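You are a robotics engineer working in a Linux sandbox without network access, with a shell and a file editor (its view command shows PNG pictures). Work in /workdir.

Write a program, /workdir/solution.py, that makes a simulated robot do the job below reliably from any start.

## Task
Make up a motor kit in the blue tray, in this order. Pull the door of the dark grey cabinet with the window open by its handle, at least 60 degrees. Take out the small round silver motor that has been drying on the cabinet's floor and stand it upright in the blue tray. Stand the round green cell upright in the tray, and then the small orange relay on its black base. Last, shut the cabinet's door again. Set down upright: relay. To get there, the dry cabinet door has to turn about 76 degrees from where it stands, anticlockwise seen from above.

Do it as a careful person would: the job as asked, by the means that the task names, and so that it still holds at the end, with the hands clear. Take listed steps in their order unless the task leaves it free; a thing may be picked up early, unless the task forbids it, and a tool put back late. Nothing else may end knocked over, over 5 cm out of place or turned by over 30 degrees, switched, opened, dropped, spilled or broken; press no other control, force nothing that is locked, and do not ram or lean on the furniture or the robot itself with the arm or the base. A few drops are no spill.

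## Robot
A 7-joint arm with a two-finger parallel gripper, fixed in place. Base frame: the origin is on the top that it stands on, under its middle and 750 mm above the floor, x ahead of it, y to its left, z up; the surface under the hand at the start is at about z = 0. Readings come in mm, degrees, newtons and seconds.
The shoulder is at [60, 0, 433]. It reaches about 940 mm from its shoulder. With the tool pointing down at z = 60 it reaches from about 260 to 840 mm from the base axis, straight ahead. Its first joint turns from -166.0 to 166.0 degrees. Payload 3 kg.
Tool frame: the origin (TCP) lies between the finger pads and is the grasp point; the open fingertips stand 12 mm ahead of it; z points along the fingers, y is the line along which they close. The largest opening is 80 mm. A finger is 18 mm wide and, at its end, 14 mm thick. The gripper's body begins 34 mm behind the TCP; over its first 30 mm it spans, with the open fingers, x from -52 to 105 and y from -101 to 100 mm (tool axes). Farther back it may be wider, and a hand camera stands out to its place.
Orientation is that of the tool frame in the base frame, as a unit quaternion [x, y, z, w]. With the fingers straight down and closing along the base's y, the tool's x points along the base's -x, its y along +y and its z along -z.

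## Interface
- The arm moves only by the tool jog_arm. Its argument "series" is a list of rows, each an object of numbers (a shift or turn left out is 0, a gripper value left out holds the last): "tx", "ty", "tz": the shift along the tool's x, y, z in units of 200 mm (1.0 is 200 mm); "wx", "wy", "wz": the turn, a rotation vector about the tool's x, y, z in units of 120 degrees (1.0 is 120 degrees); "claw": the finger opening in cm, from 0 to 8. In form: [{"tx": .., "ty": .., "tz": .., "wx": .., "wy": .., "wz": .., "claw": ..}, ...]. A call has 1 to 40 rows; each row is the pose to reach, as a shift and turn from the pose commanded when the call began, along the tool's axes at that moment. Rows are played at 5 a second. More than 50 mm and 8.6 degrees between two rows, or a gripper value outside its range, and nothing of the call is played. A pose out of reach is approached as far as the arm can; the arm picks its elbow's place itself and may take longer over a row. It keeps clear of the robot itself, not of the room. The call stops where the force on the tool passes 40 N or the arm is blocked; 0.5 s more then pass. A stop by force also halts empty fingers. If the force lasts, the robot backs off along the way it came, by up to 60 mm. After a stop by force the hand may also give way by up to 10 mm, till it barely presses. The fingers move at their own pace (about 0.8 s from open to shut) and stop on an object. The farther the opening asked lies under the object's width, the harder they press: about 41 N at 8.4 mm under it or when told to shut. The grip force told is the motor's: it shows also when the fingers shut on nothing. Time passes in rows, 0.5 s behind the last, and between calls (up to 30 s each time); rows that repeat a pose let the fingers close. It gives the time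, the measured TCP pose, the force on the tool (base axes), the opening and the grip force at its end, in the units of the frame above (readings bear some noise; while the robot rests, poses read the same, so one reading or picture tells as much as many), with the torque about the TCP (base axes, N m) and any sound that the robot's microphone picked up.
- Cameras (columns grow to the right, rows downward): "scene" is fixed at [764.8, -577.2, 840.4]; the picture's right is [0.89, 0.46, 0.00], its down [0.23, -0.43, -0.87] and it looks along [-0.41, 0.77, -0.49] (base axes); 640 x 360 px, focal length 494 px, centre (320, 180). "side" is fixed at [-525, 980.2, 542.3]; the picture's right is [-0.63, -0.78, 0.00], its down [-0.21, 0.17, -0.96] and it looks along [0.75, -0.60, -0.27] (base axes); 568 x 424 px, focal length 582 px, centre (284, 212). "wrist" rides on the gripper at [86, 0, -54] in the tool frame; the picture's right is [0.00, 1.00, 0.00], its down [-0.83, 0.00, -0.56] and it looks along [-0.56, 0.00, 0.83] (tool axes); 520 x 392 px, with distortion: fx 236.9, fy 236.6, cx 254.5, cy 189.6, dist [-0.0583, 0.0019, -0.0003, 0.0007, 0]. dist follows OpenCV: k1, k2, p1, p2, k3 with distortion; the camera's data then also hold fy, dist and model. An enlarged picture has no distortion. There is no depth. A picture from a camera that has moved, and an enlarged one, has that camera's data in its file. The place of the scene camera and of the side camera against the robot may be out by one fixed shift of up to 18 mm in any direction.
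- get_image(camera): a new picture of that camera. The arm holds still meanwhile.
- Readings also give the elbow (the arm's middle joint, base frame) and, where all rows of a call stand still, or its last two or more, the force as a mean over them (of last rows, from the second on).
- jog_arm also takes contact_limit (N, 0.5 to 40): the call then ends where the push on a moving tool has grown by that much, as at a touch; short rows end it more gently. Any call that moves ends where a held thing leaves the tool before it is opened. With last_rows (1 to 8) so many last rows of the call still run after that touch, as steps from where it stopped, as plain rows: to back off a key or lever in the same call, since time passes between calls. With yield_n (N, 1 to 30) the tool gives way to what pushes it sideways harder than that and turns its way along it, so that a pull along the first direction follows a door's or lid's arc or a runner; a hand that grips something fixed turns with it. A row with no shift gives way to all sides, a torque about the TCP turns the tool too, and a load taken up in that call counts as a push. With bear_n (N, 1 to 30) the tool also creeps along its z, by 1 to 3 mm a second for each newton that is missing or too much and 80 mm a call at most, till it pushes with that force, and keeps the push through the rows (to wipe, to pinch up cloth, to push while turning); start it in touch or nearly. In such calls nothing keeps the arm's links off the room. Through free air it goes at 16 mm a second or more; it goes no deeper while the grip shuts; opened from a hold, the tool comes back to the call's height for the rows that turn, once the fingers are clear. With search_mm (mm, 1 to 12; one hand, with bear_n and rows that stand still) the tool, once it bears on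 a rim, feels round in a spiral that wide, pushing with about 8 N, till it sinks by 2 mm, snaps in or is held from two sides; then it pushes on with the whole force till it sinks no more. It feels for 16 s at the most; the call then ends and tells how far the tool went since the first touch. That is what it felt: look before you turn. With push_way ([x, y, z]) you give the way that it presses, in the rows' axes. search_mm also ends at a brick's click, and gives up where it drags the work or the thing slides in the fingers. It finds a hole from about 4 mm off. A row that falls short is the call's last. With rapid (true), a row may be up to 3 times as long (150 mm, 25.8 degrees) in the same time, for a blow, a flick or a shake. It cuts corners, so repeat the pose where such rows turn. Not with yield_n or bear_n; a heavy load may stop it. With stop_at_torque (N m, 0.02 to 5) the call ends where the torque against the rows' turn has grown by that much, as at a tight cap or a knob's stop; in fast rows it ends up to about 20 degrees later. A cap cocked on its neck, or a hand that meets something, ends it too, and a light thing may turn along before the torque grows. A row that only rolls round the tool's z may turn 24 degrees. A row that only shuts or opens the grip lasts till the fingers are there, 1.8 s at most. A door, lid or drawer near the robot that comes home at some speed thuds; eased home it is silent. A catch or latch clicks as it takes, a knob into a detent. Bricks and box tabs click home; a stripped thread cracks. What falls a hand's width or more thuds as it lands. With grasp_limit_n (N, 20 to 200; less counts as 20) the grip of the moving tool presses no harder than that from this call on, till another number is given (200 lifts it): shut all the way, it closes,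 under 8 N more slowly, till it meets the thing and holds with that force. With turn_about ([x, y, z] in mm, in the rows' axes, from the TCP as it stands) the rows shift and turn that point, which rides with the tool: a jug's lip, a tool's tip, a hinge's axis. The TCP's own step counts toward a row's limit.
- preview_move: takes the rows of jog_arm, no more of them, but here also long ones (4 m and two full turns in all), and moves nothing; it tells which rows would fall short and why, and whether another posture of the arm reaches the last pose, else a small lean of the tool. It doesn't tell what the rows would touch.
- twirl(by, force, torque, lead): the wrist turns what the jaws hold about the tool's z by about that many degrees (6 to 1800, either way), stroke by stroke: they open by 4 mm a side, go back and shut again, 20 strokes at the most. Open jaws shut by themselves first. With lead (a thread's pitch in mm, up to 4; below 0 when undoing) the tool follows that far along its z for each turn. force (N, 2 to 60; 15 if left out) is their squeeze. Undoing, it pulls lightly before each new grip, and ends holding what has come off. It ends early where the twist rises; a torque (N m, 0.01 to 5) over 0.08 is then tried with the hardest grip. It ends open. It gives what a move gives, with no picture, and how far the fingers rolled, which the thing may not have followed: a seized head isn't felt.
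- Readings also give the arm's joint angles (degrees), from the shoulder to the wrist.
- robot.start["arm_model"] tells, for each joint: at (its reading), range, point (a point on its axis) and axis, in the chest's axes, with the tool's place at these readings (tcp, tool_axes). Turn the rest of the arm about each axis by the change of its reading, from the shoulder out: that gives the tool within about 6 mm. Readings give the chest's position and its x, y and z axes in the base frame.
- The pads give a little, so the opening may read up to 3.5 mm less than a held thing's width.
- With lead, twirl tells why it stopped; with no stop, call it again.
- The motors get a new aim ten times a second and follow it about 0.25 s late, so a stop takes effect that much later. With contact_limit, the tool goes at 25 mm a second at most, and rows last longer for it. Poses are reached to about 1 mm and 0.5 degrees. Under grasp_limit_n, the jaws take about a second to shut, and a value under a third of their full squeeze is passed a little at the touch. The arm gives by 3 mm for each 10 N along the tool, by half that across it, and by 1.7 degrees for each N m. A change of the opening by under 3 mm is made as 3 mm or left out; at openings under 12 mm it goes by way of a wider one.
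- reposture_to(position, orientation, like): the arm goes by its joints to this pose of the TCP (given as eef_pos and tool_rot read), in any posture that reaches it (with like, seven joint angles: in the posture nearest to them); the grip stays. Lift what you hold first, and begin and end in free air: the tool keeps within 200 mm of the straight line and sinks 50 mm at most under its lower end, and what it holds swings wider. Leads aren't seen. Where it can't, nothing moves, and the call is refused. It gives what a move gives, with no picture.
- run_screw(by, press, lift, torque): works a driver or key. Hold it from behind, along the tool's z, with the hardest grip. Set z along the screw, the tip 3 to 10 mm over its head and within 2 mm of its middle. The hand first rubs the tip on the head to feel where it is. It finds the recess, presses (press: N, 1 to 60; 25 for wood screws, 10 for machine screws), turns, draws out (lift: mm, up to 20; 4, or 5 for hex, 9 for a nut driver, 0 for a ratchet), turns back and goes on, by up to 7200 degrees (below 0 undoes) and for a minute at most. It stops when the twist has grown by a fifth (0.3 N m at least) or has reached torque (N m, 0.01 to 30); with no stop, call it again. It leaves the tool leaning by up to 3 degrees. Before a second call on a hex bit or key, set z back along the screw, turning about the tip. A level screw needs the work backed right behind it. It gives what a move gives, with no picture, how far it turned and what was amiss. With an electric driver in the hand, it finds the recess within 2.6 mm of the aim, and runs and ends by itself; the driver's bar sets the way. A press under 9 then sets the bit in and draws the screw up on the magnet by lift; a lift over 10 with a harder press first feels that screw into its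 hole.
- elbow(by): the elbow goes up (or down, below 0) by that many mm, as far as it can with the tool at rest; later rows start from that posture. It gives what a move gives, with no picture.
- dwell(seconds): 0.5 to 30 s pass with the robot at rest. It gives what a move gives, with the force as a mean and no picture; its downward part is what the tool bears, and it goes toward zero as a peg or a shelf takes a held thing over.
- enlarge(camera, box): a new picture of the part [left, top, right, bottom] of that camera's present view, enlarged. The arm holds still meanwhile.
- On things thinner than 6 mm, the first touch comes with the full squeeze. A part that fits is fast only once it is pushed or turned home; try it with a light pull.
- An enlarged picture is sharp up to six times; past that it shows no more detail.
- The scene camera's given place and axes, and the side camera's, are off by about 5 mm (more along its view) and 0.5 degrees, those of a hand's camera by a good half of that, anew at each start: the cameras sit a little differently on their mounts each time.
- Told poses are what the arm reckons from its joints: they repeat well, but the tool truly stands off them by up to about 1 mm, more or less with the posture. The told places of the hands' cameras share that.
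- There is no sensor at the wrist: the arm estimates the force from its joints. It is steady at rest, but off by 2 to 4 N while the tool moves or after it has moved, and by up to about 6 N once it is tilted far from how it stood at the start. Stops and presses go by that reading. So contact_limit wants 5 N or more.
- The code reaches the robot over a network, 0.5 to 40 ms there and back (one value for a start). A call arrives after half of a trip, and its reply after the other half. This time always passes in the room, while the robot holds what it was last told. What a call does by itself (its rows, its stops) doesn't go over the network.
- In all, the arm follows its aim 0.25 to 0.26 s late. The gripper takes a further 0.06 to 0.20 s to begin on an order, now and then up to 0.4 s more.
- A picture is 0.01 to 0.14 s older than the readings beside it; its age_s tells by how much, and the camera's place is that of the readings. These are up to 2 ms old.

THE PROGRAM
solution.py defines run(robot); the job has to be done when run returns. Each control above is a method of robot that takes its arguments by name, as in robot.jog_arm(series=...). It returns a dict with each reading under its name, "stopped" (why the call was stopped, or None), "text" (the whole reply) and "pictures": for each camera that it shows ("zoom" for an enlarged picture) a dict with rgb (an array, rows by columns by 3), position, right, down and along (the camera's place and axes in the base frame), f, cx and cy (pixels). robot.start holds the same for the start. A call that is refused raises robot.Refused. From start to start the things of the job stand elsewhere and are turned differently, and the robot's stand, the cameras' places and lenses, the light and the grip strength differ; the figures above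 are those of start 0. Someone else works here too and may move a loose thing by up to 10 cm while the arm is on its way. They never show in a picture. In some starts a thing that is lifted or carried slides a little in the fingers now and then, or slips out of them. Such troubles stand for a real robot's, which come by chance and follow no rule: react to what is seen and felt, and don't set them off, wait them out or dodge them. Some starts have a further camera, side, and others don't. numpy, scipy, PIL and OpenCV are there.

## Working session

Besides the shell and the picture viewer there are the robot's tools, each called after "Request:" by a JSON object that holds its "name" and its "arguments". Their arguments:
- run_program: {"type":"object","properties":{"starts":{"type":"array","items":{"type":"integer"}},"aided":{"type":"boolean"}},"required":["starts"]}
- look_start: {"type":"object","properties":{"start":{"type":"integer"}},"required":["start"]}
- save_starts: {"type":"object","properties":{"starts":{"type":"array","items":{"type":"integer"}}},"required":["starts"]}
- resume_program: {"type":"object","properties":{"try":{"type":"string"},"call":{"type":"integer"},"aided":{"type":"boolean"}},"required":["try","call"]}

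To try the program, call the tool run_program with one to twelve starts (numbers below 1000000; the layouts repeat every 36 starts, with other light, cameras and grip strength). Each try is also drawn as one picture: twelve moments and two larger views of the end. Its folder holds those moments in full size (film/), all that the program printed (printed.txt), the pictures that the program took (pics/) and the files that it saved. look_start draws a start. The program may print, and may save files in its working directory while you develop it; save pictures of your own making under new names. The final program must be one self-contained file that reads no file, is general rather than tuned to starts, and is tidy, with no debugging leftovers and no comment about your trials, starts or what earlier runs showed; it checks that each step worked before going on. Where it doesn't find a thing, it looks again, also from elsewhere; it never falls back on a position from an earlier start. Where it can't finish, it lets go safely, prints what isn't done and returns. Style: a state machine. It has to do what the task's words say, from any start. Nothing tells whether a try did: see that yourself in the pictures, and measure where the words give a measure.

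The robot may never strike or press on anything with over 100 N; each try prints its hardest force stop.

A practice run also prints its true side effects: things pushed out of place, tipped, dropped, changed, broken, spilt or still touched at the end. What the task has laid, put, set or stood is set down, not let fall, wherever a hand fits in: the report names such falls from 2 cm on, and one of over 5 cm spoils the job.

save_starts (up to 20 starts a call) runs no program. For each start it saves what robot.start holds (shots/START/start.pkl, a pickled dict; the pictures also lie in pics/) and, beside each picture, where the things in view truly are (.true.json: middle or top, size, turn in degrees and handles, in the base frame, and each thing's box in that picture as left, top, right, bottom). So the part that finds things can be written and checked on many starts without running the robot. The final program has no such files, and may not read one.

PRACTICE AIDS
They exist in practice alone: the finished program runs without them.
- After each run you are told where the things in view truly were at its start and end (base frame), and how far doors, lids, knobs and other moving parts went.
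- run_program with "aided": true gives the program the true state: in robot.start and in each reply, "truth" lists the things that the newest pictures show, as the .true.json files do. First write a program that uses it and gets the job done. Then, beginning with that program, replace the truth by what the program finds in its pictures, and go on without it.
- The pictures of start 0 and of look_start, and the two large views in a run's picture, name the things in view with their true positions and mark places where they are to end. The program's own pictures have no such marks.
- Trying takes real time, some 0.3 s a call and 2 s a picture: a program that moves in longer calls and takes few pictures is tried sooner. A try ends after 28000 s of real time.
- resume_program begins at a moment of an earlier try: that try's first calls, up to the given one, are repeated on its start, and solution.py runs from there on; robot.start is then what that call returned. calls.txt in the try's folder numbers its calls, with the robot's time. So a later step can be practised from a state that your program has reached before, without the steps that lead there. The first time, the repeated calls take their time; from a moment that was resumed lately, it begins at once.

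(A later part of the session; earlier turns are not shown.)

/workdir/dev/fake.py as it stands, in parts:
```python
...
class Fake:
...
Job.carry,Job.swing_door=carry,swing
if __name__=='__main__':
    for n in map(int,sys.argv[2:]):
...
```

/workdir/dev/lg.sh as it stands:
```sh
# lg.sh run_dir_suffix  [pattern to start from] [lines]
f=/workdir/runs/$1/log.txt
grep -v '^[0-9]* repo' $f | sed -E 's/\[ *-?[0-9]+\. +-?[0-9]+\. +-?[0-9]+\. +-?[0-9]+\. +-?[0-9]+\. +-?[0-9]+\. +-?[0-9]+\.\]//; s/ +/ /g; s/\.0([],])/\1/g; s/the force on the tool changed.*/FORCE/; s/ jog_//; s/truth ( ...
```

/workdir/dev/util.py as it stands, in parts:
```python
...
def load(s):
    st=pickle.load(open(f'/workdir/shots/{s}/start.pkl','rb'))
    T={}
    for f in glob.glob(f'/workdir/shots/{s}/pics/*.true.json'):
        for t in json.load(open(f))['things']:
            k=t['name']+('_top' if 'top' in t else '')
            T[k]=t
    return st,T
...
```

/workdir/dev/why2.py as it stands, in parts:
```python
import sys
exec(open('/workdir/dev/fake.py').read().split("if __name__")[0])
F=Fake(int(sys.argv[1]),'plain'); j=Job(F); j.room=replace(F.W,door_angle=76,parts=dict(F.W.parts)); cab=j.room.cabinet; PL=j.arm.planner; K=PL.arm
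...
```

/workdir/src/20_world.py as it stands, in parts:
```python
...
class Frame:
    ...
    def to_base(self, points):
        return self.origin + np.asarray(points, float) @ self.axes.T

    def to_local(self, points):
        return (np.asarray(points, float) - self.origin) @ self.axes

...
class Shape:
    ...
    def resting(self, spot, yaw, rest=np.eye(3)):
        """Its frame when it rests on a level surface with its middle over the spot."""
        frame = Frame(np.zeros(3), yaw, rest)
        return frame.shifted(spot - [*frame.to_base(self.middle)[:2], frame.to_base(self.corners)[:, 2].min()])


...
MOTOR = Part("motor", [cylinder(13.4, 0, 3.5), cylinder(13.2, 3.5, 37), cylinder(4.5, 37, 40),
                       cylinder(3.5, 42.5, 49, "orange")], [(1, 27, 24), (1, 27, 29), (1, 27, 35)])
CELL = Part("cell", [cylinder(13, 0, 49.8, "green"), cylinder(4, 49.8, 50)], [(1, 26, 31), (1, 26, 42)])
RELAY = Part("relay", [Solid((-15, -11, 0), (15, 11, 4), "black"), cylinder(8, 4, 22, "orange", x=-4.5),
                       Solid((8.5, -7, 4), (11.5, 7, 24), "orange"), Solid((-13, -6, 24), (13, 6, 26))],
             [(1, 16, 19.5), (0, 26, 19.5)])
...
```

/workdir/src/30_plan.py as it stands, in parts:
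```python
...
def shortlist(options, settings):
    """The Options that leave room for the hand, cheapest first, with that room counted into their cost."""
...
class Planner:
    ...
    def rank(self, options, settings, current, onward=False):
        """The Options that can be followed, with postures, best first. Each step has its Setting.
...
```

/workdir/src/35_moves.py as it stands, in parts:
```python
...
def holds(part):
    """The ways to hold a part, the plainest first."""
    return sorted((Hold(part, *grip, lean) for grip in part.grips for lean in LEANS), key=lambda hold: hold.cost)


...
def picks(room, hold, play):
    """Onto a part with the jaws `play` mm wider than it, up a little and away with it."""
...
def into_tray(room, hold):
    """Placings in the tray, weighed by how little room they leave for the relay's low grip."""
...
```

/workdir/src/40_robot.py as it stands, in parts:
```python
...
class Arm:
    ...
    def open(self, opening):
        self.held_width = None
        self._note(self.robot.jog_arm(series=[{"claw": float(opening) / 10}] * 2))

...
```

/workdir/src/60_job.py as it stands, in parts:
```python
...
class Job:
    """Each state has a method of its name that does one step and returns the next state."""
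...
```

```bash
cd /workdir; sh dev/lg.sh 011_start38 "STATE pick cell" 50; echo; sh dev/lg.sh 011_start21 "STATE pick motor" 36
```

```text
STATE pick cell 
54 139.9 [265.2 292. 170.9] F [-0.6, -0.1, 2.2] w 49.7 0.0 
56 PIC 9
 fit_part cell 0.68 [242.2 268.5 0. ] 0.0
57 148.1 [242.5 269.2 31.3] F [0.3, -0.7, 0.8] w 49.7 0.1 
58 149.4 [242.4 269.2 31.4] F [-0.1, -0.9, 0.7] w 25.2 39.2 
 cell [241, 269, 25] yaw -19.0 tilt 0 [0, 50]
59 151.3 [242.3 268.9 78.2] F [-0.3, -0.7, -0.6] w 25.1 39.0 
 cell [241, 268, 72] yaw -19.0 tilt 0 [47, 97]
STATE carry cell (1, 31, 0, 'into_tray')
60 160.1 [342.6 467.7 76.7] F [-1.2, -0.4, -1] w 24.8 39.1 
 cell [342, 467, 57] yaw 3.0 tilt 0 [32, 82]
61 PIC 10
 find_tray 0.46 [341.1 470.6 0. ] 126.3
STATE set_down cell (1, 31, 0, 'into_tray')
62 165.6 [342.7 468.6 47.7] F [-0.1, -0.5, -0.1] w 24.7 39.0 stopped in row 22: FORCE
 cell [342, 468, 28] yaw 3.0 tilt 0 [3, 53]
63 166.8 [342.3 468.5 50.6] F [0.6, -0.5, -1.1] w 24.7 38.7 
 cell [341, 468, 31] yaw 3.0 tilt 0 [6, 56]
64 168.2 [343.1 468.7 47.8] F [0.4, -0.5, -0.2] w 24.7 38.6 stopped in row 5: FORCE
 cell [342, 468, 28] yaw 3.0 tilt 0 [3, 53]
65 174.0 [341.9 468.8 47.7] F [0.9, 0, 0.3] w 25.0 0.1 
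 cell [341, 468, 28] yaw 3.0 tilt 0 [3, 53]
66 175.7 [341.7 468.3 103.5] F [0.4, -1.1, 0.3] w 25.0 0.1 
 cell [341, 468, 84] yaw 4.0 tilt 0 [59, 109]
STATE check_kit cell 
 cell [326, 460, 144] yaw 54.0 tilt 8 [118, 171]
68 PIC 11
 find_tray 0.73 [341.1 469.1 0. ] 123.5
 find_part motor 0.56 [302.8 468.7 3. ] 0.0; 0.23 [286.7 442.8 16.4] 64.0 LYING; 0.22 [350.7 384.7 16.4] 125.5 LYING
 find_part cell 0.40 [300.8 462. 3. ] 0.0; 0.23 [318.6 431.6 16. ] 304.0 LYING; 0.22 [287.4 442.7 16. ] 61.5 LYING
STATE locate relay 
 cell [473, 368, 143] yaw -23.0 tilt 3 [117, 169]
70 PIC 12
 find_part relay 0.60 [474.4 363.3 0. ] 200.0; 0.52 [473.9 363. 0. ] 21.0; 0.24 [472.4 357.6 0. ] 112.0
STATE pick relay 
71 185.1 [469.4 362.1 162.4] F [-0.8, 0.2, -0.6] w 39.6 0.0 
 cell [472, 368, 143] yaw -23.0 tilt 3 [117, 169]
 cell [473, 370, 69] yaw 10.0 tilt 1 [44, 94]
73 PIC 13
 fit_part relay 0.63 [474.9 363. 0. ] 200.0
74 190.9 [474.5 364.6 69.9] F [1, -1.2, 3.3] w 39.6 0.1 stopped in row 3: FORCE
 cell [472, 371, 51] yaw 11.0 tilt 2 [25, 76]
 relay [472, 362, 13] yaw -159.0 tilt 1 [0, 26]
SETBACK the hand was stopped (stopped in row 3: FORCE
STATE recover relay 
75 194.0 [474. 362.9 129.3] F [1, 0.7, -1.3] w 39.6 0.0 
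 cell [472, 370, 110] yaw 11.0 tilt 0 [85, 135]
 relay [472, 362, 13] yaw -159.0 tilt 0 [0, 26]
STATE locate relay 

STATE pick motor 
36 103.6 [673. -31.3 254.3] F [-0.9, 0.6, 1.3] w 50.9 0.1 
38 PIC 5
 fit_part motor 0.50 [712.6 0.7 100. ] 0.0
39 111.1 [712.9 0.3 123.4] F [-0.2, -0.5, 1.2] w 50.9 0.0 
40 112.4 [712.9 0.3 123.6] F [-0.2, -0.2, 1.9] w 27.4 39.0 
 motor [710, -1, 125] yaw -180.0 tilt 0 [100, 149]
41 114.6 [661. 0.2 132.4] F [1.2, 0.2, -0.2] w 0.0 23.1 stopped in row 9: the held thing left the tool; the commanded pose is 
 motor [554, 31, 17] yaw -4.0 tilt 90 [-1, 35]
 blue board tray [582, -13, 15] yaw -104.0 tilt 0 [0, 30]
SETBACK what the jaws held has slipped
STATE recover motor (1, 24, 30, 'into_tray')
42 117.8 [630.8 -4.7 184. ] F [0.4, -0.1, 0.9] w 0.0 22.4 
STATE locate motor 
44 PIC 6
 find_part motor 0.32 [ 562.2 -115.1 13.4] 285.5 LYING; 0.29 [583.1 -78.1 13.4] 261.0 LYING; 0.29 [ 620.3 -116.5 13.4] 192.0 LYING
47 PIC 7
 find_part motor 0.30 [ 562.4 -114.9 13.4] 285.5 LYING; 0.29 [ 532.5 -139.6 13.4] 18.5 LYING; 0.29 [563.3 -76.9 13.4] 285.0 LYING
49 PIC 8
 find_part motor 0.25 [541.4 -90.9 13.4] 317.0 LYING; 0.23 [ 554.6 -118.4 13.4] 296.0 LYING; 0.23 [ 621.7 -119.6 13.4] 186.5 LYING
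51 PIC 9
 find_part motor 0.18 [ 562.5 -114.8 13.4] 285.5 LYING; 0.16 [ 539. -144.1 13.4] 10.5 LYING; 0.16 [596.7 -91.1 13.4] 253.5 LYING
54 PIC 10
 find_part motor 0.38 [555.8 56.9 16.4] 266.5 LYING; 0.23 [540.4 -33.1 16.4] 75.0 LYING; 0.22 [553.5 22. 13.4] 85.5 LYING
57 PIC 11
 find_part motor 0.35 [556.1 57.1 16.4] 266.5 LYING; 0.25 [553.7 20.1 16.4] 85.5 LYING; 0.20 [540.3 -33.5 16.4] 74.5 LYING
60 PIC 12
 find_part motor 0.31 [ 40.1 -156.5 13.4] 181.5 LYING; 0.29 [351.5 89.3 0. ] 0.0; 0.26 [ 9.6 -161.4 0. ] 0.0
68 PIC 13
 find_part motor 0.18 [ 65.4 -172.4 13.4] 91.0 LYING; 0.17 [ -21.6 -156.7 13.4] 0.0 LYING; 0.17 [ 40.1 -156.4 13.4] 181.5 LYING
76 PIC 14
 find_part motor 0.24 [352.9 85.6 0. ] 0.0; 0.17 [289.3 17.5 13.4] 90.5 LYING; 0.14 [243.1 74. 13.4] 346.5 LYING
78 PIC 15
 find_part motor 0.31 [313.1 19.5 13.4] 117.0 LYING; 0.30 [322.4 84.6 13.4] 234.5 LYING; 0.30 [344.9 89.1 0. ] 0.0
82 PIC 16
 find_part motor 0.22 [353.7 85.5 0. ] 0.0; 0.21 [268.8 82.4 13.4] 307.0 LYING; 0.19 [312.1 33. 13.4] 133.5 LYING
```

```bash
cd /workdir; grep -c ok /tmp/slip.txt /tmp/lie.txt; grep -h -v ' ok ' /tmp/slip.txt /tmp/lie.txt | sed -E 's/ hops [0-9]+//; s/[0-9]+ z-?[0-9]+//g; s/door[0-9]+ \|//g' | cut -c1-260; python - <<'E'
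import pickle,cv2,numpy as np
D=pickle.load(open('/workdir/runs/011_start38/data.pkl','rb')); E=pickle.load(open('/workdir/runs/011_start21/data.pkl','rb'))
ims=[D[9],D[10],D[11],D[13],E[10],E[11]]
ims=[np.asarray(x['pic']['rgb'])[:,:,::-1] for x in ims]
cv2.imwrite('/workdir/dev/a.png',cv2.resize(np.vstack([np.hstack(ims[:3]),np.hstack(ims[3:])]),None,fx=.9,fy=.9))
E
```

```text
/tmp/slip.txt:35
/tmp/lie.txt:23
30 FAIL 122s 107 |  SLIP motor [-23. 230.   0.] | c(1,31,0)  | r(1,19.5,0)  | door0 {'pick: the motor is out of reach': 8, 'Not done: the motor does not stand in the tray.': 1}
0 FAIL 80s 234 |  m(1,24,30)  | c(1,31,20)  | SLIP relay [-143.  199.   15.] | r(1,19.5,90)laid_on_bench  | r(1,19.5,90)laid_on_bench  | r(1,19.5,90)laid_on_bench  | r(1,19.5,90)laid_on_bench  | r(1,19.5,90)laid_on_bench  | r(1,19.5,90)laid_on_bench  | r(1,19.
1 FAIL 56s 135 |  m(1,24,30)  | SLIP cell [-231.  233.   13.] | r(0,19.5,0)  | door0 {'pick: the cell is out of reach': 8, 'Not done: the cell does not stand in the tray.': 1}
2 FAIL 96s 230 |  m(1,29,30)  | c(1,31,0)  | SLIP relay [-63. 166.  12.] | r(0,19.5,-105)laid_on_bench  | r(0,19.5,90)laid_on_bench  | r(0,19.5,90)laid_on_bench  | r(0,19.5,90)laid_on_bench  | r(0,19.5,90)laid_on_bench  | r(0,19.5,90)laid_on_bench  | r(0,19.5,
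4 FAIL 44s 140 |  m(1,29,30)  | c(1,31,0)  | SLIP relay [-222.  174.   18.] tray | door0 {'pick: the relay is out of reach': 8, 'Not done: the relay does not stand in the tray.': 1}
5 FAIL 68s 142 |  m(1,24,30)  | c(1,31,10)  | SLIP relay [-220.  322.   12.] |  door0 {'pick: the relay is out of reach': 8, 'Not done: the relay does not stand in the tray.': 1}
11 FAIL 86s 124 |  SLIP motor [  5. 234. 113.] | c(1,31,0)  | r(1,19.5,0)  | door0 {'pick: the motor is out of reach': 8, 'Not done: the motor does not stand in the tray.': 1}
12 FAIL 62s 116 |  m(1,24,30)  | SLIP cell [-100.  144.   13.] | r(1,19.5,0)  | door0 {'pick: the cell is out of reach': 8, 'Not done: the cell does not stand in the tray.': 1}
14 FAIL 90s 119 |  SLIP motor [-117.  263.   16.] tray | c(1,31,-10)  | r(1,19.5,0)  | door0 {'pick: the motor is out of reach': 8, 'Not done: the motor does not stand in the tray.': 1}
15 FAIL 52s 159 |  m(1,24,30)  | c(1,42,-10)  | r(1,19.5,10)  | SLIP relay [-357.  338.   15.] tray | door0 {'pick: the relay is out of reach': 8, 'Not done: the relay does not stand in the tray.': 1}
27 FAIL 103s 121 |  SLIP motor [-116.  318.   16.] tray | c(1,31,0)  | r(1,19.5,0)  | door0 {'pick: the motor is out of reach': 8, 'Not done: the motor does not stand in the tray.': 1}
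30 FAIL 120s 119 |  SLIP motor [-16. 229.  13.] | c(1,31,0)  | r(1,19.5,0)  | door0 {'pick: the motor is out of reach': 8, 'Not done: the motor does not stand in the tray.': 1}
34 FAIL 177s 140 |  SLIP motor [ 71. 272. 113.] |  c(1,31,-20)  | r(1,19.5,0)  | door0 {'pick: the motor is out of reach': 8, 'Not done: the motor does not stand in the tray.': 1}
35 FAIL 132s 122 |  SLIP motor [-50. 201.  13.] tray | c(1,31,0)  | r(1,19.5,0)  | door0 {'pick: the motor is out of reach': 8, 'Not done: the motor does not stand in the tray.': 1}
```

View /workdir/dev/a.png

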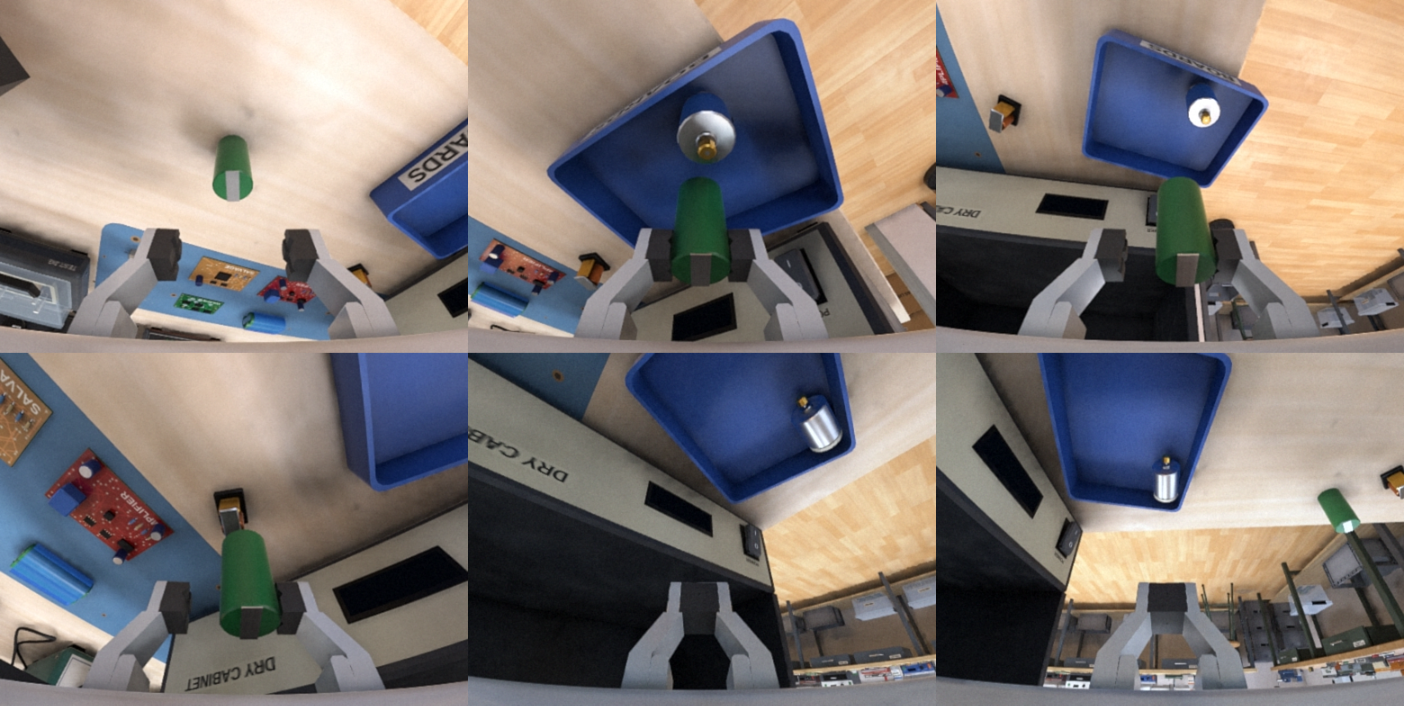

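```bash
cd /workdir
for r in 45 64 21; do echo == $r; sh dev/lg.sh 011_start$r | grep -B4 'has slipped' | grep -v 'STATE\|PIC\|SETBACK\|fit_part' | cut -c1-110 | tail -n +1 | head -24; done; echo; sh dev/lg.sh 011_start63 | grep -A1 'measure_door' | head -8; grep -B3 'another posture' runs/011_start63/log.txt | cut -c1-140; grep -B3 'no free way' runs/011_start21/log.txt | cut -c1-140 | head -5; grep -h measure_door runs/011*/log.txt | sed 's/np.float64//g' | awk '{printf "%.2f/%.2f ", substr($2,3)+0, substr($3,2)+0}'
```

```text
== 45
35 99.4 [570.1 571.2 128.7] F [-2.7, 0, 2.4] w 26.8 39.9 
 motor [572, 574, 125] yaw -135.0 tilt 0 [100, 149]
36 101.8 [531.2 528.5 137.4] F [-3.2, 0, 1] w 0.0 29.7 stopped in row 10: the held thing left the tool; the co
 motor [534, 530, 14] yaw 138.0 tilt 90 [-1, 29]
--
137 393.5 [263.6 245.3 19.2] F [1.1, -0.2, 1.9] w 14.8 39.6 
 relay [264, 246, 13] yaw -6.0 tilt 0 [0, 26]
138 395.0 [263.9 245.9 56.4] F [2.1, 0.1, 0.3] w 0.0 30.6 stopped in row 6: the held thing left the tool; the 
 relay [265, 246, 13] yaw -6.0 tilt 0 [0, 26]
== 64
66 184.7 [314.7 165.1 42.1] F [0.3, 0.4, -0.3] w 26.0 40.4 
67 186.2 [307.8 166.6 87. ] F [-1.3, 0.8, 0] w 0.0 28.7 stopped in row 6: the held thing left the tool; the co
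 cell [356, 166, 13] yaw 72.0 tilt 90 [-4, 31]
 power resistor [394, 144, 5] yaw -131.0 tilt 0 [0, 10]
--
140 358.9 [366.4 273.1 19.7] F [-1.2, 1.2, 0.9] w 14.8 41.0 
 relay [366, 273, 13] yaw -97.0 tilt 0 [0, 26]
141 360.7 [367.8 272.5 66.5] F [-2.3, 1, -1] w 0.0 31.7 stopped in row 7: the held thing left the tool; the co
 relay [368, 272, 13] yaw -97.0 tilt 0 [0, 26]
--
 find_tray 0.20 [417.8 503.5 0. ] 136.3
155 395.9 [392.9 483. 46.6] F [-1, 1.4, -0.2] w 0.0 32.2 stopped in row 13: the held thing left the tool; the 
 relay [398, 482, 16] yaw -161.0 tilt 0 [3, 29]
== 21
 motor [710, -1, 125] yaw -180.0 tilt 0 [100, 149]
41 114.6 [661. 0.2 132.4] F [1.2, 0.2, -0.2] w 0.0 23.1 stopped in row 9: the held thing left the tool; the co
 motor [554, 31, 17] yaw -4.0 tilt 90 [-1, 35]
 blue board tray [582, -13, 15] yaw -104.0 tilt 0 [0, 30]
--
 relay [368, 64, 60] yaw 15.0 tilt 0 [47, 73]
475 984.0 [460.5 41. 64.1] F [-1.1, -0.3, 0.2] w 0.0 30.3 stopped in row 10: the held thing left the tool; the
 relay [435, 46, 13] yaw 11.0 tilt 0 [0, 26]
--
 relay [435, 47, 60] yaw 11.0 tilt 1 [47, 73]
485 1010.4 [463.1 40.2 64.4] F [-1.6, 1.2, -0.3] w 0.0 30.1 stopped in row 5: the held thing left the tool; th
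 relay [446, 42, 13] yaw 9.0 tilt 0 [0, 26]

 measure_door (np.float64(0.0), np.float64(0.2541562020778656))
SETBACK the door does not show clearly
--
 measure_door (np.float64(0.0), np.float64(0.2383045107126236))
SETBACK the door does not show clearly
--
 measure_door (np.float64(0.0), np.float64(0.30428802967071533))
STATE survey 
39 jog_ 118.3 [622.3 -32.8 253.6] [ -1.  16.   3. 139.  37.  -4. -35.] F [-0.2, 2.1, 1.4] w 50.8 0.1   
40 repo 123.1 [627.5 -22.2 197.6] [-28.  27.  24. 139.   2. -12. -27.] F [2.2, 1.6, 3.8] w 50.8 0.0   dq 24.8
41 repo 124.6 [629.2 -10.5 184.6] [-34.  31.  29. 138.  -2. -12. -30.] F [0.9, 3.4, 2.0] w 50.8 0.0   dq 31.5
SETBACK the arm did not get along its way (it took another posture)
354 repo 682.4 [  46.4 -191.3  157.4] [ 144.  -30.  126.  153. -150.  -26.  -67.] F [-0.8, 2.1, 1.3] w 0.0 22.7   dq 0.8
355 PIC 80
   find_part motor 0.24 [  21.6 -163.6   13.4] 168.0 LYING; 0.19 [  12.8 -187.3   13.4] 141.0 LYING; 0.17 [ -21.5 -125.7   13.4] 266.5 LYING
SETBACK there is no free way for the arm
STATE recover motor 
0.00/0.46 0.00/0.46 0.00/0.43 0.75/0.44 0.00/0.46 0.00/0.46 0.00/0.45 0.00/0.46 0.00/0.43 0.00/0.45 0.75/0.47 0.75/0.47 0.75/0.45 0.00/0.46 0.00/0.44 0.75/0.42 0.00/0.43 0.00/0.41 0.00/0.25 0.00/0.24 0.00/0.30 0.00/0.34 0.00/0.34 0.75/0.42 0.75/0.40 0.75/0.43 
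```

```bash
cd /workdir
cat > dev/why.py <<'E'
import sys
exec(open('/workdir/dev/fake.py').read().split("if __name__")[0])
def why(n,part,u,v,yaw,rest=0,door=76,z=0):
    F=Fake(n,'plain'); j=Job(F); j.room=replace(F.W,door_angle=door,parts={}); cab=j.room.cabinet
    j.room.parts[part]=part.resting(cab.to_base((u,v,z)),cab.yaw+yaw,part.lying_rests[rest]); print(n,part.name,u,v,yaw,rest,'tray',cab.to_local(j.room.tray.origin).round(),end=': ')
    for hold in holds(part):
        opts,sets=picks(j.room,hold,16); sl=shortlist(opts,sets)
        if sl: print('%d/%g/%d'%(hold.side,hold.height,hold.lean),len(j.arm.rank(opts,sets)),len(j.arm.rank(*into_tray(j.room,hold))),end=' | ')
    print()
if __name__=='__main__':
    why(9,MOTOR,-19,222,184); why(28,CELL,-341,95,117,door=84)
    for r in range(2): why(0,RELAY,-370,290,90,r)
    why(0,CELL,-370,290,90)
E
OMP_NUM_THREADS=1 python dev/why.py; grep -h ' repo ' runs/011*/log.txt | awk '$NF>6' | cut -c1-85,120-140 | head -12; grep -h ' repo ' runs/011*/log.txt | wc -l;  grep -h REFUSED runs/011*/log.txt | cut -c1-200 | sort | uniq -c | sort -rn | head -3
```

```text
9 motor -19 222 184 0 tray [-154.  305.    0.]: 
28 cell -341 95 117 0 tray [-76. 260.   0.]: 1/31/38 390 318 | 1/31/45 385 0 | 1/42/38 405 295 | 1/42/45 394 0 | 1/42/-67 249 350 | 1/42/-75 300 366 | 
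0 relay -370 290 90 0 tray [-84. 288.   0.]: 
0 relay -370 290 90 1 tray [-84. 288.   0.]: 
0 cell -370 290 90 0 tray [-84. 288.   0.]: 1/42/38 381 284 | 
6 repo 34.0 [486.6 -46.6 281.6] [  30.   -2.  -26.  147.  132.   -3. -130.] F [1.1, -
32 repo 95.3 [646.4 -67.3 403.7] [ -8.  -1.   2. 136.  14.  12. -35.] F [0.6, 0.5, 0.
65 repo 158.1 [  88.9 -343.8  219. ] [ -82.   -2.  -11.  158. -140.    5.   -1.] F [-2
71 repo 167.7 [ 275.3 -287.9  203.6] [ -78.   -1.   17.  165.  -54.    8. -111.] F [-
109 repo 238.9 [  15.9 -280.4  180.4] [-144.   13.   17.  158. -120.  -16.   14.] F [.8
110 repo 240.5 [ -57.3 -159.2  195.5] [-140.   13.   -6.  154. -157.  -30.   12.] F [.0
151 repo 309.0 [543.2  56.3 311.3] [-27.  -5.  34. 148.  44.  23.  33.] F [0.2, 0.3, 
203 repo 402.2 [386.5  47.2 192.1] [ -59.   -4.   73.  165.   72.   19. -181.] F [0.0
311 repo 594.7 [ 265.4 -334.   238.6] [-38.   1. -38. 160. -78.  -9. -40.] F [-0.7, -
351 repo 676.8 [-432.9  -22.1  816.5] [ 143.  -41.   36.  128. -109.   42.  -79.] F [4
430 repo 876.5 [293.3  72.7 122. ] [  13.   19.   18.  158.  128.   -5. -112.] F [0.4
491 repo 1024.4 [ 343.5 -214.6  302. ] [ -10.    2.  -39.  138.   25.   81. -160.] F .0
889
      1 359 reposture_to REFUSED it found no way there; nothing moved
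```

```bash
cd /workdir && ls src dev runs | head -80 && cat src/00_head.py src/10_arm.py src/20_world.py
```

```text
dev:
a.png
aided1.py
b.png
build.sh
build_truth.sh
crops.py
data.py
dbg.py
dbg2.py
doorstudy.py
exp.py
fake.py
fing.py
fuzz.sh
jig.py
kin.py
lg.sh
lib0.py
mk1.py
mont.py
ov.py
reach.py
shape.py
sheet.py
spy.py
t_cab.py
t_fing.py
t_fit.py
t_search.py
truth_eyes.py
util.py
v.py
why.py
why2.py

runs:
003_start0
004_start22
005_start0
006_start1
007_start30
008_start36
008_start38
008_start40
008_start45
008_start51
008_start52
008_start54
008_start59
008_start60
008_start63
008_start64
008_start67
009_start36
009_start45
010_start36
010_start40
011_start21
011_start36
011_start38
011_start45
011_start51
011_start52
011_start54
011_start59
011_start60
011_start63
011_start64
011_start67

src:
00_head.py
10_arm.py
20_world.py
30_plan.py
35_moves.py
40_robot.py
50_vision.py
60_job.py
"""Makes up a motor kit in the blue tray."""

from collections import Counter
from dataclasses import dataclass, field, replace
from enum import Enum, auto
from itertools import groupby, product

import cv2
import numpy as np
from scipy.sparse import csr_matrix
from scipy.sparse.csgraph import dijkstra
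from scipy.spatial.distance import cdist
from scipy.spatial.transform import Rotation

# --------------------------------------------------------------------------
# Geometry helpers
# --------------------------------------------------------------------------

UP = np.array([0.0, 0.0, 1.0])


def spin(degrees):
    """Rotation about the vertical."""
    c, s = np.cos(np.radians(degrees)), np.sin(np.radians(degrees))
    return np.array([[c, -s, 0.0], [s, c, 0.0], [0.0, 0.0, 1.0]])


def tipped(degrees):
    """Rotation that tips the vertical over towards x."""
    return Rotation.from_euler("y", degrees, degrees=True).as_matrix()


def unit(vector):
    return vector / np.linalg.norm(vector)


def heading(vector):
    return float(np.degrees(np.arctan2(vector[1], vector[0])))


def wrap(degrees, period=360.0):
    return (degrees + period / 2) % period - period / 2


def hand(yaw, tilt=0.0):
    """Tool axes with level jaws. The camera looks towards `yaw`; the fingers
    point down, swung towards `yaw` by `tilt` (away from it when negative)."""
    c, s = np.cos(np.radians(tilt)), np.sin(np.radians(tilt))
    return spin(yaw) @ np.array([[-c, 0.0, s], [0.0, 1.0, 0.0], [-s, 0.0, -c]])


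def chain(a, b, radius, count):
    return [(*p, radius) for p in np.linspace(a, b, count)]


# --------------------------------------------------------------------------
# The arm's kinematics and shape
# --------------------------------------------------------------------------

# From the shoulder to the wrist with the arm stretched, and from the wrist to the TCP.
ARM_LENGTH, WRIST_LENGTH = 720.0, 210.0
# Spheres (x, y, z, radius) round each link, from the shoulder, all joints at zero.
LINK_SPHERES = {
    2: chain((0, 0, 130), (0, 0, 200), 64, 2),
    3: chain((0, 0, 230), (40, 30, 285), 60, 2) + chain((82, 15, 316), (82, 55, 316), 57, 2),
    4: chain((82, -15, 316), (82, -55, 316), 57, 2) + chain((40, -30, 350), (0, 0, 410), 60, 2),
    5: chain((0, 0, 440), (0, 10, 495), 58, 2) + chain((0, 55, 545), (0, 85, 640), 40, 4)
    + chain((0, 35, 700), (0, 80, 700), 55, 2),
    6: chain((0, -5, 700), (-45, -5, 700), 50, 2) + chain((-88, 0, 665), (-88, 0, 735), 48, 3),
}
# Spheres round the hand, in the tool frame.
HAND_SPHERES = (
    [(0, 0, -135, 48), (0, 0, -110, 42), (0, -50, -125, 30), (0, -70, -122, 24), (0, 85, -100, 20)]
    + chain((0, -86, -54), (0, 86, -54), 20, 11) + chain((0, -80, -76), (0, 80, -76), 26, 7)
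    + chain((-41, -14, -62), (-41, 14, -62), 15, 2) + chain((-41, -14, -82), (-41, 14, -82), 15, 2)
    + chain((40, 0, -90), (70, 0, -74), 10, 3) + [(91, 0, -60, 21)]
)
# Spheres round one finger, y counted outwards from its pad.
FINGER_SPHERES = [(-3, 7, 5, 7.5), (3, 7, 5, 7.5), (0, 8, -6, 10), (0, 13, -18, 11), (0, 16, -30, 12)]


class Kinematics:
    """Forward and inverse kinematics for batches of postures (degrees, mm)."""

    def __init__(self, start):
        model = start["arm_model"]
        chest, axes = np.array(start["chest position"]), np.array(start["chest axes"])
        self.low, self.high = np.array(model["range"], float).T
        self.points = chest + np.array(model["point"]) @ axes
        self.axes = np.array(model["axis"]) @ axes
        self.axes /= np.linalg.norm(self.axes, axis=1, keepdims=True)
        self.tcp = chest + np.array(model["tcp"]) @ axes
        self.tool = Rotation.from_matrix((np.array(model["tool_axes"]) @ axes).T).as_matrix()
        self._rebase(-np.array(model["at"]))
        self.shoulder = self.points[0]

    def _rebase(self, change):
        """Re-express the model at zero joint readings."""
        self.cross = np.cross(np.eye(3)[None], self.axes[:, None, :])
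        turns, shifts = (part[0] for part in self._links(change[None]))
        self.points = np.einsum("jab,jb->ja", turns, self.points) + shifts
        self.axes = np.einsum("jab,jb->ja", turns, self.axes)
        self.tcp, self.tool = turns[6] @ self.tcp + shifts[6], turns[6] @ self.tool
        self.cross = np.cross(np.eye(3)[None], self.axes[:, None, :])

    def _links(self, q):
        a = np.radians(q)[:, :, None, None]
        turns = np.eye(3) + np.sin(a) * self.cross + (1 - np.cos(a)) * (self.cross @ self.cross)
        shifts = self.points - (turns @ self.points[:, :, None])[..., 0]
        for j in range(1, 7):
            shifts[:, j] = shifts[:, j - 1] + (turns[:, j - 1] @ shifts[:, j, :, None])[..., 0]
            turns[:, j] = turns[:, j - 1] @ turns[:, j]
        return turns, shifts

    def forward(self, q):
        """Tool places, tool axes and Jacobians (metres, radians)."""
        turns, shifts = self._links(np.atleast_2d(q))
        place = turns[:, 6] @ self.tcp + shifts[:, 6]
        points = (turns @ self.points[:, :, None])[..., 0] + shifts
        axes = (turns @ self.axes[:, :, None])[..., 0]
        jacobian = np.concatenate([np.cross(axes, place[:, None] - points) / 1000, axes], axis=2)
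        return place, turns[:, 6] @ self.tool, jacobian.transpose(0, 2, 1)

    def track(self, q, place, axes, rounds=3, damping=1e-5, limited=False):
        """Least joint motion to the poses, as the arm makes it; also the miss in mm."""
        q = np.array(np.atleast_2d(q), float)
        for done in range(rounds + 1):
            p, r, jacobian = self.forward(q)
            turn = Rotation.from_matrix(axes @ r.transpose(0, 2, 1)).as_rotvec()
            error = np.concatenate([(place - p) / 1000, turn], axis=1)
            if done == rounds:
                return q, np.linalg.norm(error * [1000, 1000, 1000, 200, 200, 200], axis=1)
            back = jacobian.transpose(0, 2, 1)
            step = np.degrees(back @ np.linalg.solve(jacobian @ back + damping * np.eye(6), error[..., None]))[..., 0]
            q += step / np.maximum(1, np.abs(step).max(axis=1, keepdims=True) / 25)
            if limited:
                q = np.clip(q, self.low + 2, self.high - 2)

    def margin(self, q):
        """Degrees left to the nearest joint stop."""
        return np.minimum(q - self.low, self.high - q).min(axis=-1)

    def spheres(self, q):
        """Centres and radii of the link spheres, with the tool poses."""
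        turns, shifts = self._links(np.atleast_2d(q))
        centres, radii = [], []
        for link, balls in LINK_SPHERES.items():
            balls = np.array(balls, float)
            local = balls[:, :3] + self.shoulder
            centres.append(local @ turns[:, link - 1].transpose(0, 2, 1) + shifts[:, link - 1, None])
            radii.append(balls[:, 3])
        place = turns[:, 6] @ self.tcp + shifts[:, 6]
        return np.concatenate(centres, axis=1), np.concatenate(radii), place, turns[:, 6] @ self.tool


def finger_spheres(opening):
    one = np.array(FINGER_SPHERES, float) + [0, opening / 2, 0, 0]
    return np.vstack([one, one * [1, -1, 1, 1]])
# --------------------------------------------------------------------------
# The things of the job and the room they take up
# --------------------------------------------------------------------------

@dataclass
class Frame:
    """A place, a turn about the vertical and, for a thing that lies, how it is tipped over."""
    origin: np.ndarray
    yaw: float = 0.0
    rest: np.ndarray = field(default_factory=lambda: np.eye(3))

    @property
    def axes(self):
        return spin(self.yaw) @ self.rest

    @property
    def upright(self):
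        return self.rest[2, 2] > 0.9

    def to_base(self, points):
        return self.origin + np.asarray(points, float) @ self.axes.T

    def to_local(self, points):
        return (np.asarray(points, float) - self.origin) @ self.axes

    def shifted(self, shift):
        return replace(self, origin=self.origin + shift)

    def turned(self, degrees, pivot=(0, 0, 0)):
        """Turned about the vertical through one of its own points."""
        turned = replace(self, yaw=self.yaw + degrees)
        return turned.shifted(self.to_base(pivot) - turned.to_base(pivot))

    def box(self, low, high, rounding=0.0):
        """An obstacle: middle, half sizes, yaw and the radius of its upright edges."""
        low, high = np.array(low, float), np.array(high, float)
        return np.r_[self.to_base((low + high) / 2), np.abs(self.rest) @ (high - low) / 2, self.yaw, rounding]


@dataclass(frozen=True)
class Solid:
    """A box, or the upright cylinder within it."""
    low: tuple
    high: tuple
    colour: str = None
    is_round: bool = False


class Shape:
    """Solids that make up a thing. Its frame has the origin under its foot and z along its height."""

    def __init__(self, *solids):
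        self.solids = solids
        self.corners = np.array([corner for solid in solids for corner in product(*zip(solid.low, solid.high))], float)
        self.low, self.high = self.corners.min(axis=0), self.corners.max(axis=0)
        self.middle, self.size = (self.low + self.high) / 2, self.high - self.low

    def boxes(self, frame):
        return [frame.box(solid.low, solid.high) for solid in self.solids]

    def resting(self, spot, yaw, rest=np.eye(3)):
        """Its frame when it rests on a level surface with its middle over the spot."""
        frame = Frame(np.zeros(3), yaw, rest)
        return frame.shifted(spot - [*frame.to_base(self.middle)[:2], frame.to_base(self.corners)[:, 2].min()])


class Part(Shape):
    """A part of the kit, with the ways to take it: (axis that the jaws close along, width, height)."""

    def __init__(self, name, solids, grips):
        super().__init__(*solids)
        self.name, self.grips = name, grips
        self.is_round = solids[0].is_round
        rolls = {0: 90} if self.is_round else {0: 95, 90: 100, 180: 95, 270: 100}
        self.lying_rests = [tipped(angle) @ spin(roll) for roll, angle in rolls.items()]

    def boxes(self, frame):
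        return [frame.box(self.low, self.high, self.high[0] if self.is_round and frame.upright else 0)]


def cylinder(radius, foot, top, colour=None, x=0.0):
    return Solid((x - radius, -radius, foot), (x + radius, radius, top), colour, True)


MOTOR = Part("motor", [cylinder(13.4, 0, 3.5), cylinder(13.2, 3.5, 37), cylinder(4.5, 37, 40),
                       cylinder(3.5, 42.5, 49, "orange")], [(1, 27, 24), (1, 27, 29), (1, 27, 35)])
CELL = Part("cell", [cylinder(13, 0, 49.8, "green"), cylinder(4, 49.8, 50)], [(1, 26, 31), (1, 26, 42)])
RELAY = Part("relay", [Solid((-15, -11, 0), (15, 11, 4), "black"), cylinder(8, 4, 22, "orange", x=-4.5),
                       Solid((8.5, -7, 4), (11.5, 7, 24), "orange"), Solid((-13, -6, 24), (13, 6, 26))],
             [(1, 16, 19.5), (0, 26, 19.5)])
KIT = (MOTOR, CELL, RELAY)

TRAY_FLOOR = 3.0
TRAY = Shape(*(Solid(low, high, "blue") for low, high in (
    ((-75, -60, 0), (-72, 60, 30)), ((72, -60, 0), (75, 60, 30)), ((-75, -60, 0), (75, -57, 30)),
    ((-75, 57, 0), (75, 60, 30)), ((-75, -60, 0), (75, 60, TRAY_FLOOR)))))
TRAY_WALLS = Shape(*TRAY.solids[:4])

# The cabinet's frame: origin on the bench under the hinge, x into the cabinet, y along the shut door.
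CABINET_FLOOR = 100.0
HANDLE, HANDLE_WIDTH = np.array([-40.0, 333.0, 250.0]), 10.0
DOOR = Shape(Solid((-8, -3, 100), (10, 357, 400), "dark"), Solid((-8.5, 23, 125), (10.5, 331, 376), "dark"))
HANDLE_BAR = Shape(Solid((-46, 327, 188), (-34, 339, 312)), Solid((-46, 327, 188), (0, 339, 200)),
                   Solid((-46, 327, 300), (0, 339, 312)))
CABINET = Shape(Solid((11, -3, 0), (291, 357, 400), "dark"), Solid((10, 7, 12), (11, 347, 96), "pale"),
                Solid((9, 180, 36), (10, 256, 66), "dark"), *DOOR.solids)
CABINET_PANEL = Shape(Solid((10, 7, 12), (11, 347, 96), "pale"), Solid((9, 180, 36), (10, 256, 66), "black"),
                      Solid((-8, -3, 100), (10, 357, 123), "black"))
# The cabinet's base, back, roof, sides, shelf and switch.
CABINET_WALLS = Shape(*(Solid(*corners) for corners in (
    ((8, -3, 0), (291, 357, CABINET_FLOOR)), ((270, -3, 0), (291, 357, 400)), ((10, -3, 384), (291, 357, 400)),
    ((10, -3, 0), (291, 14, 400)), ((10, 341, 0), (291, 357, 400)), ((55, -3, 276), (291, 357, 286)),
    ((-6, 298, 22), (10, 329, 70)))))
# Room kept for the bench's instruments, which stand beyond the cabinet's hinge side.
INSTRUMENTS = Shape(*(Solid(*corners) for corners in (
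    ((-1200, -600, 0), (300, -150, 150)), ((-1200, -600, 0), (300, -200, 370)), ((-536, -74, 0), (-404, 38, 41)),
    ((-529, -66, 40), (-412, 33, 66)), ((-504, 30, 57), (-436, 58, 67)))))

BASE = Frame(np.zeros(3))
# The bench itself, with the flat things that lie on it, and with small things that may stand on it.
BENCH_TOP, BENCH_FLATS, BENCH_CLUTTER = ([BASE.box((-3000, -3000, -100), (3000, 3000, z))] for z in (0, 20, 50))
# Until the cabinet is found, anything of its height may stand anywhere round the robot.
UNKNOWN = [BASE.turned(yaw).box((400, -3000, 0), (3000, 3000, 410)) for yaw in range(0, 360, 45)]
STAND_PLATE = Shape(Solid((-210, -138, 57), (143, 215, 101)))
STAND = STAND_PLATE.boxes(BASE) + [BASE.box((-130, -130, 0), (130, 130, 70), 130),
                                   BASE.box((-205, 130, 100), (-135, 200, 1200), 35)]
OWN_COLUMN = [BASE.box((-95, -95, 100), (135, 95, 200), 70), BASE.box((-10, -70, 100), (130, 70, 400), 70),
              BASE.box((-55, -115, 365), (175, 115, 500), 115)]


def distance_to(boxes, points, far=130):
    """Distance from each point to the nearest of the boxes, up to `far`."""
    boxes, points = np.array(boxes, np.float32), np.asarray(points, np.float32)
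    x, y, z = (np.ascontiguousarray(points[..., k]) for k in range(3))
    cos, sin = np.cos(np.radians(boxes[:, 6])), np.sin(np.radians(boxes[:, 6]))
    spans = boxes[:, 3:6] * np.abs([cos, cos, np.ones_like(cos)]).T + boxes[:, [4, 3, 5]] * np.abs([sin, sin, 0 * sin]).T + far
    near = ((boxes[:, :3] + spans > [x.min(), y.min(), z.min()]) & (boxes[:, :3] - spans < [x.max(), y.max(), z.max()])).all(axis=1)
    nearest = np.full(x.shape, far, np.float32)
    for (cx, cy, cz, hx, hy, hz, _, rounding), c, s in zip(boxes[near], cos[near], sin[near]):
        a = np.abs((x - cx) * c + (y - cy) * s) - hx + rounding
        b = np.abs((y - cy) * c - (x - cx) * s) - hy + rounding
        flat = signed_length(a, b) - rounding
        nearest = np.minimum(nearest, signed_length(flat, np.abs(z - cz) - hz))
    return nearest


def signed_length(a, b):
    """Distance from a corner's inside, given the distances beyond its two sides; negative within."""
    return np.sqrt(np.maximum(a, 0) ** 2 + np.maximum(b, 0) ** 2) + np.minimum(np.maximum(a, b), 0)


@dataclass
class Room:
    """Where things were last seen."""
    cabinet: Frame = None
    door_angle: float = 0.0
    tray: Frame = None
    parts: dict = field(default_factory=dict)

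    @property
    def door(self):
        return self.cabinet and self.cabinet.turned(self.door_angle)

    def things(self, without=None):
        """The shapes that stand on the bench, each with its frame."""
        things = [(CABINET_WALLS, self.cabinet), (DOOR, self.door), (HANDLE_BAR, self.door),
                  (TRAY_WALLS, self.tray), *self.parts.items()]
        return [(shape, frame) for shape, frame in things if frame and shape is not without]

    def boxes(self, without=None):
        """All that the arm has to clear, the bench's top apart."""
        if not self.cabinet:
            return STAND + UNKNOWN
        things = self.things(without) + [(INSTRUMENTS, self.cabinet)]
        return STAND + [box for shape, frame in things for box in shape.boxes(frame)]

    def in_tray(self, point):
        return self.tray is not None and (np.abs(self.tray.to_local(point)[:2]) < TRAY.high[:2] - 6).all()

    def in_cabinet(self, point):
        x, y, _ = self.cabinet.to_local(point)
        return 10 < x < 291 and -3 < y < 357

    def floor_under(self, point):
        height = CABINET_FLOOR if self.in_cabinet(point) else TRAY_FLOOR if self.in_tray(point) else 0.0
        return np.array([point[0], point[1], height])

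    def middle_of(self, part):
        return self.parts[part].to_base(part.middle)

    def stands_in_tray(self, part):
        return part in self.parts and self.parts[part].upright and self.in_tray(self.middle_of(part))

    def move_tray(self, tray):
        """Takes the tray's new place; what stands in it has gone along."""
        if self.tray:
            tray = replace(tray, yaw=self.tray.yaw + wrap(tray.yaw - self.tray.yaw, 180))
            for part, frame in self.parts.items():
                if self.in_tray(self.middle_of(part)):
                    origin = tray.to_base(self.tray.to_local(frame.origin))
                    self.parts[part] = Frame(origin, frame.yaw + tray.yaw - self.tray.yaw, frame.rest)
        self.tray = tray
```

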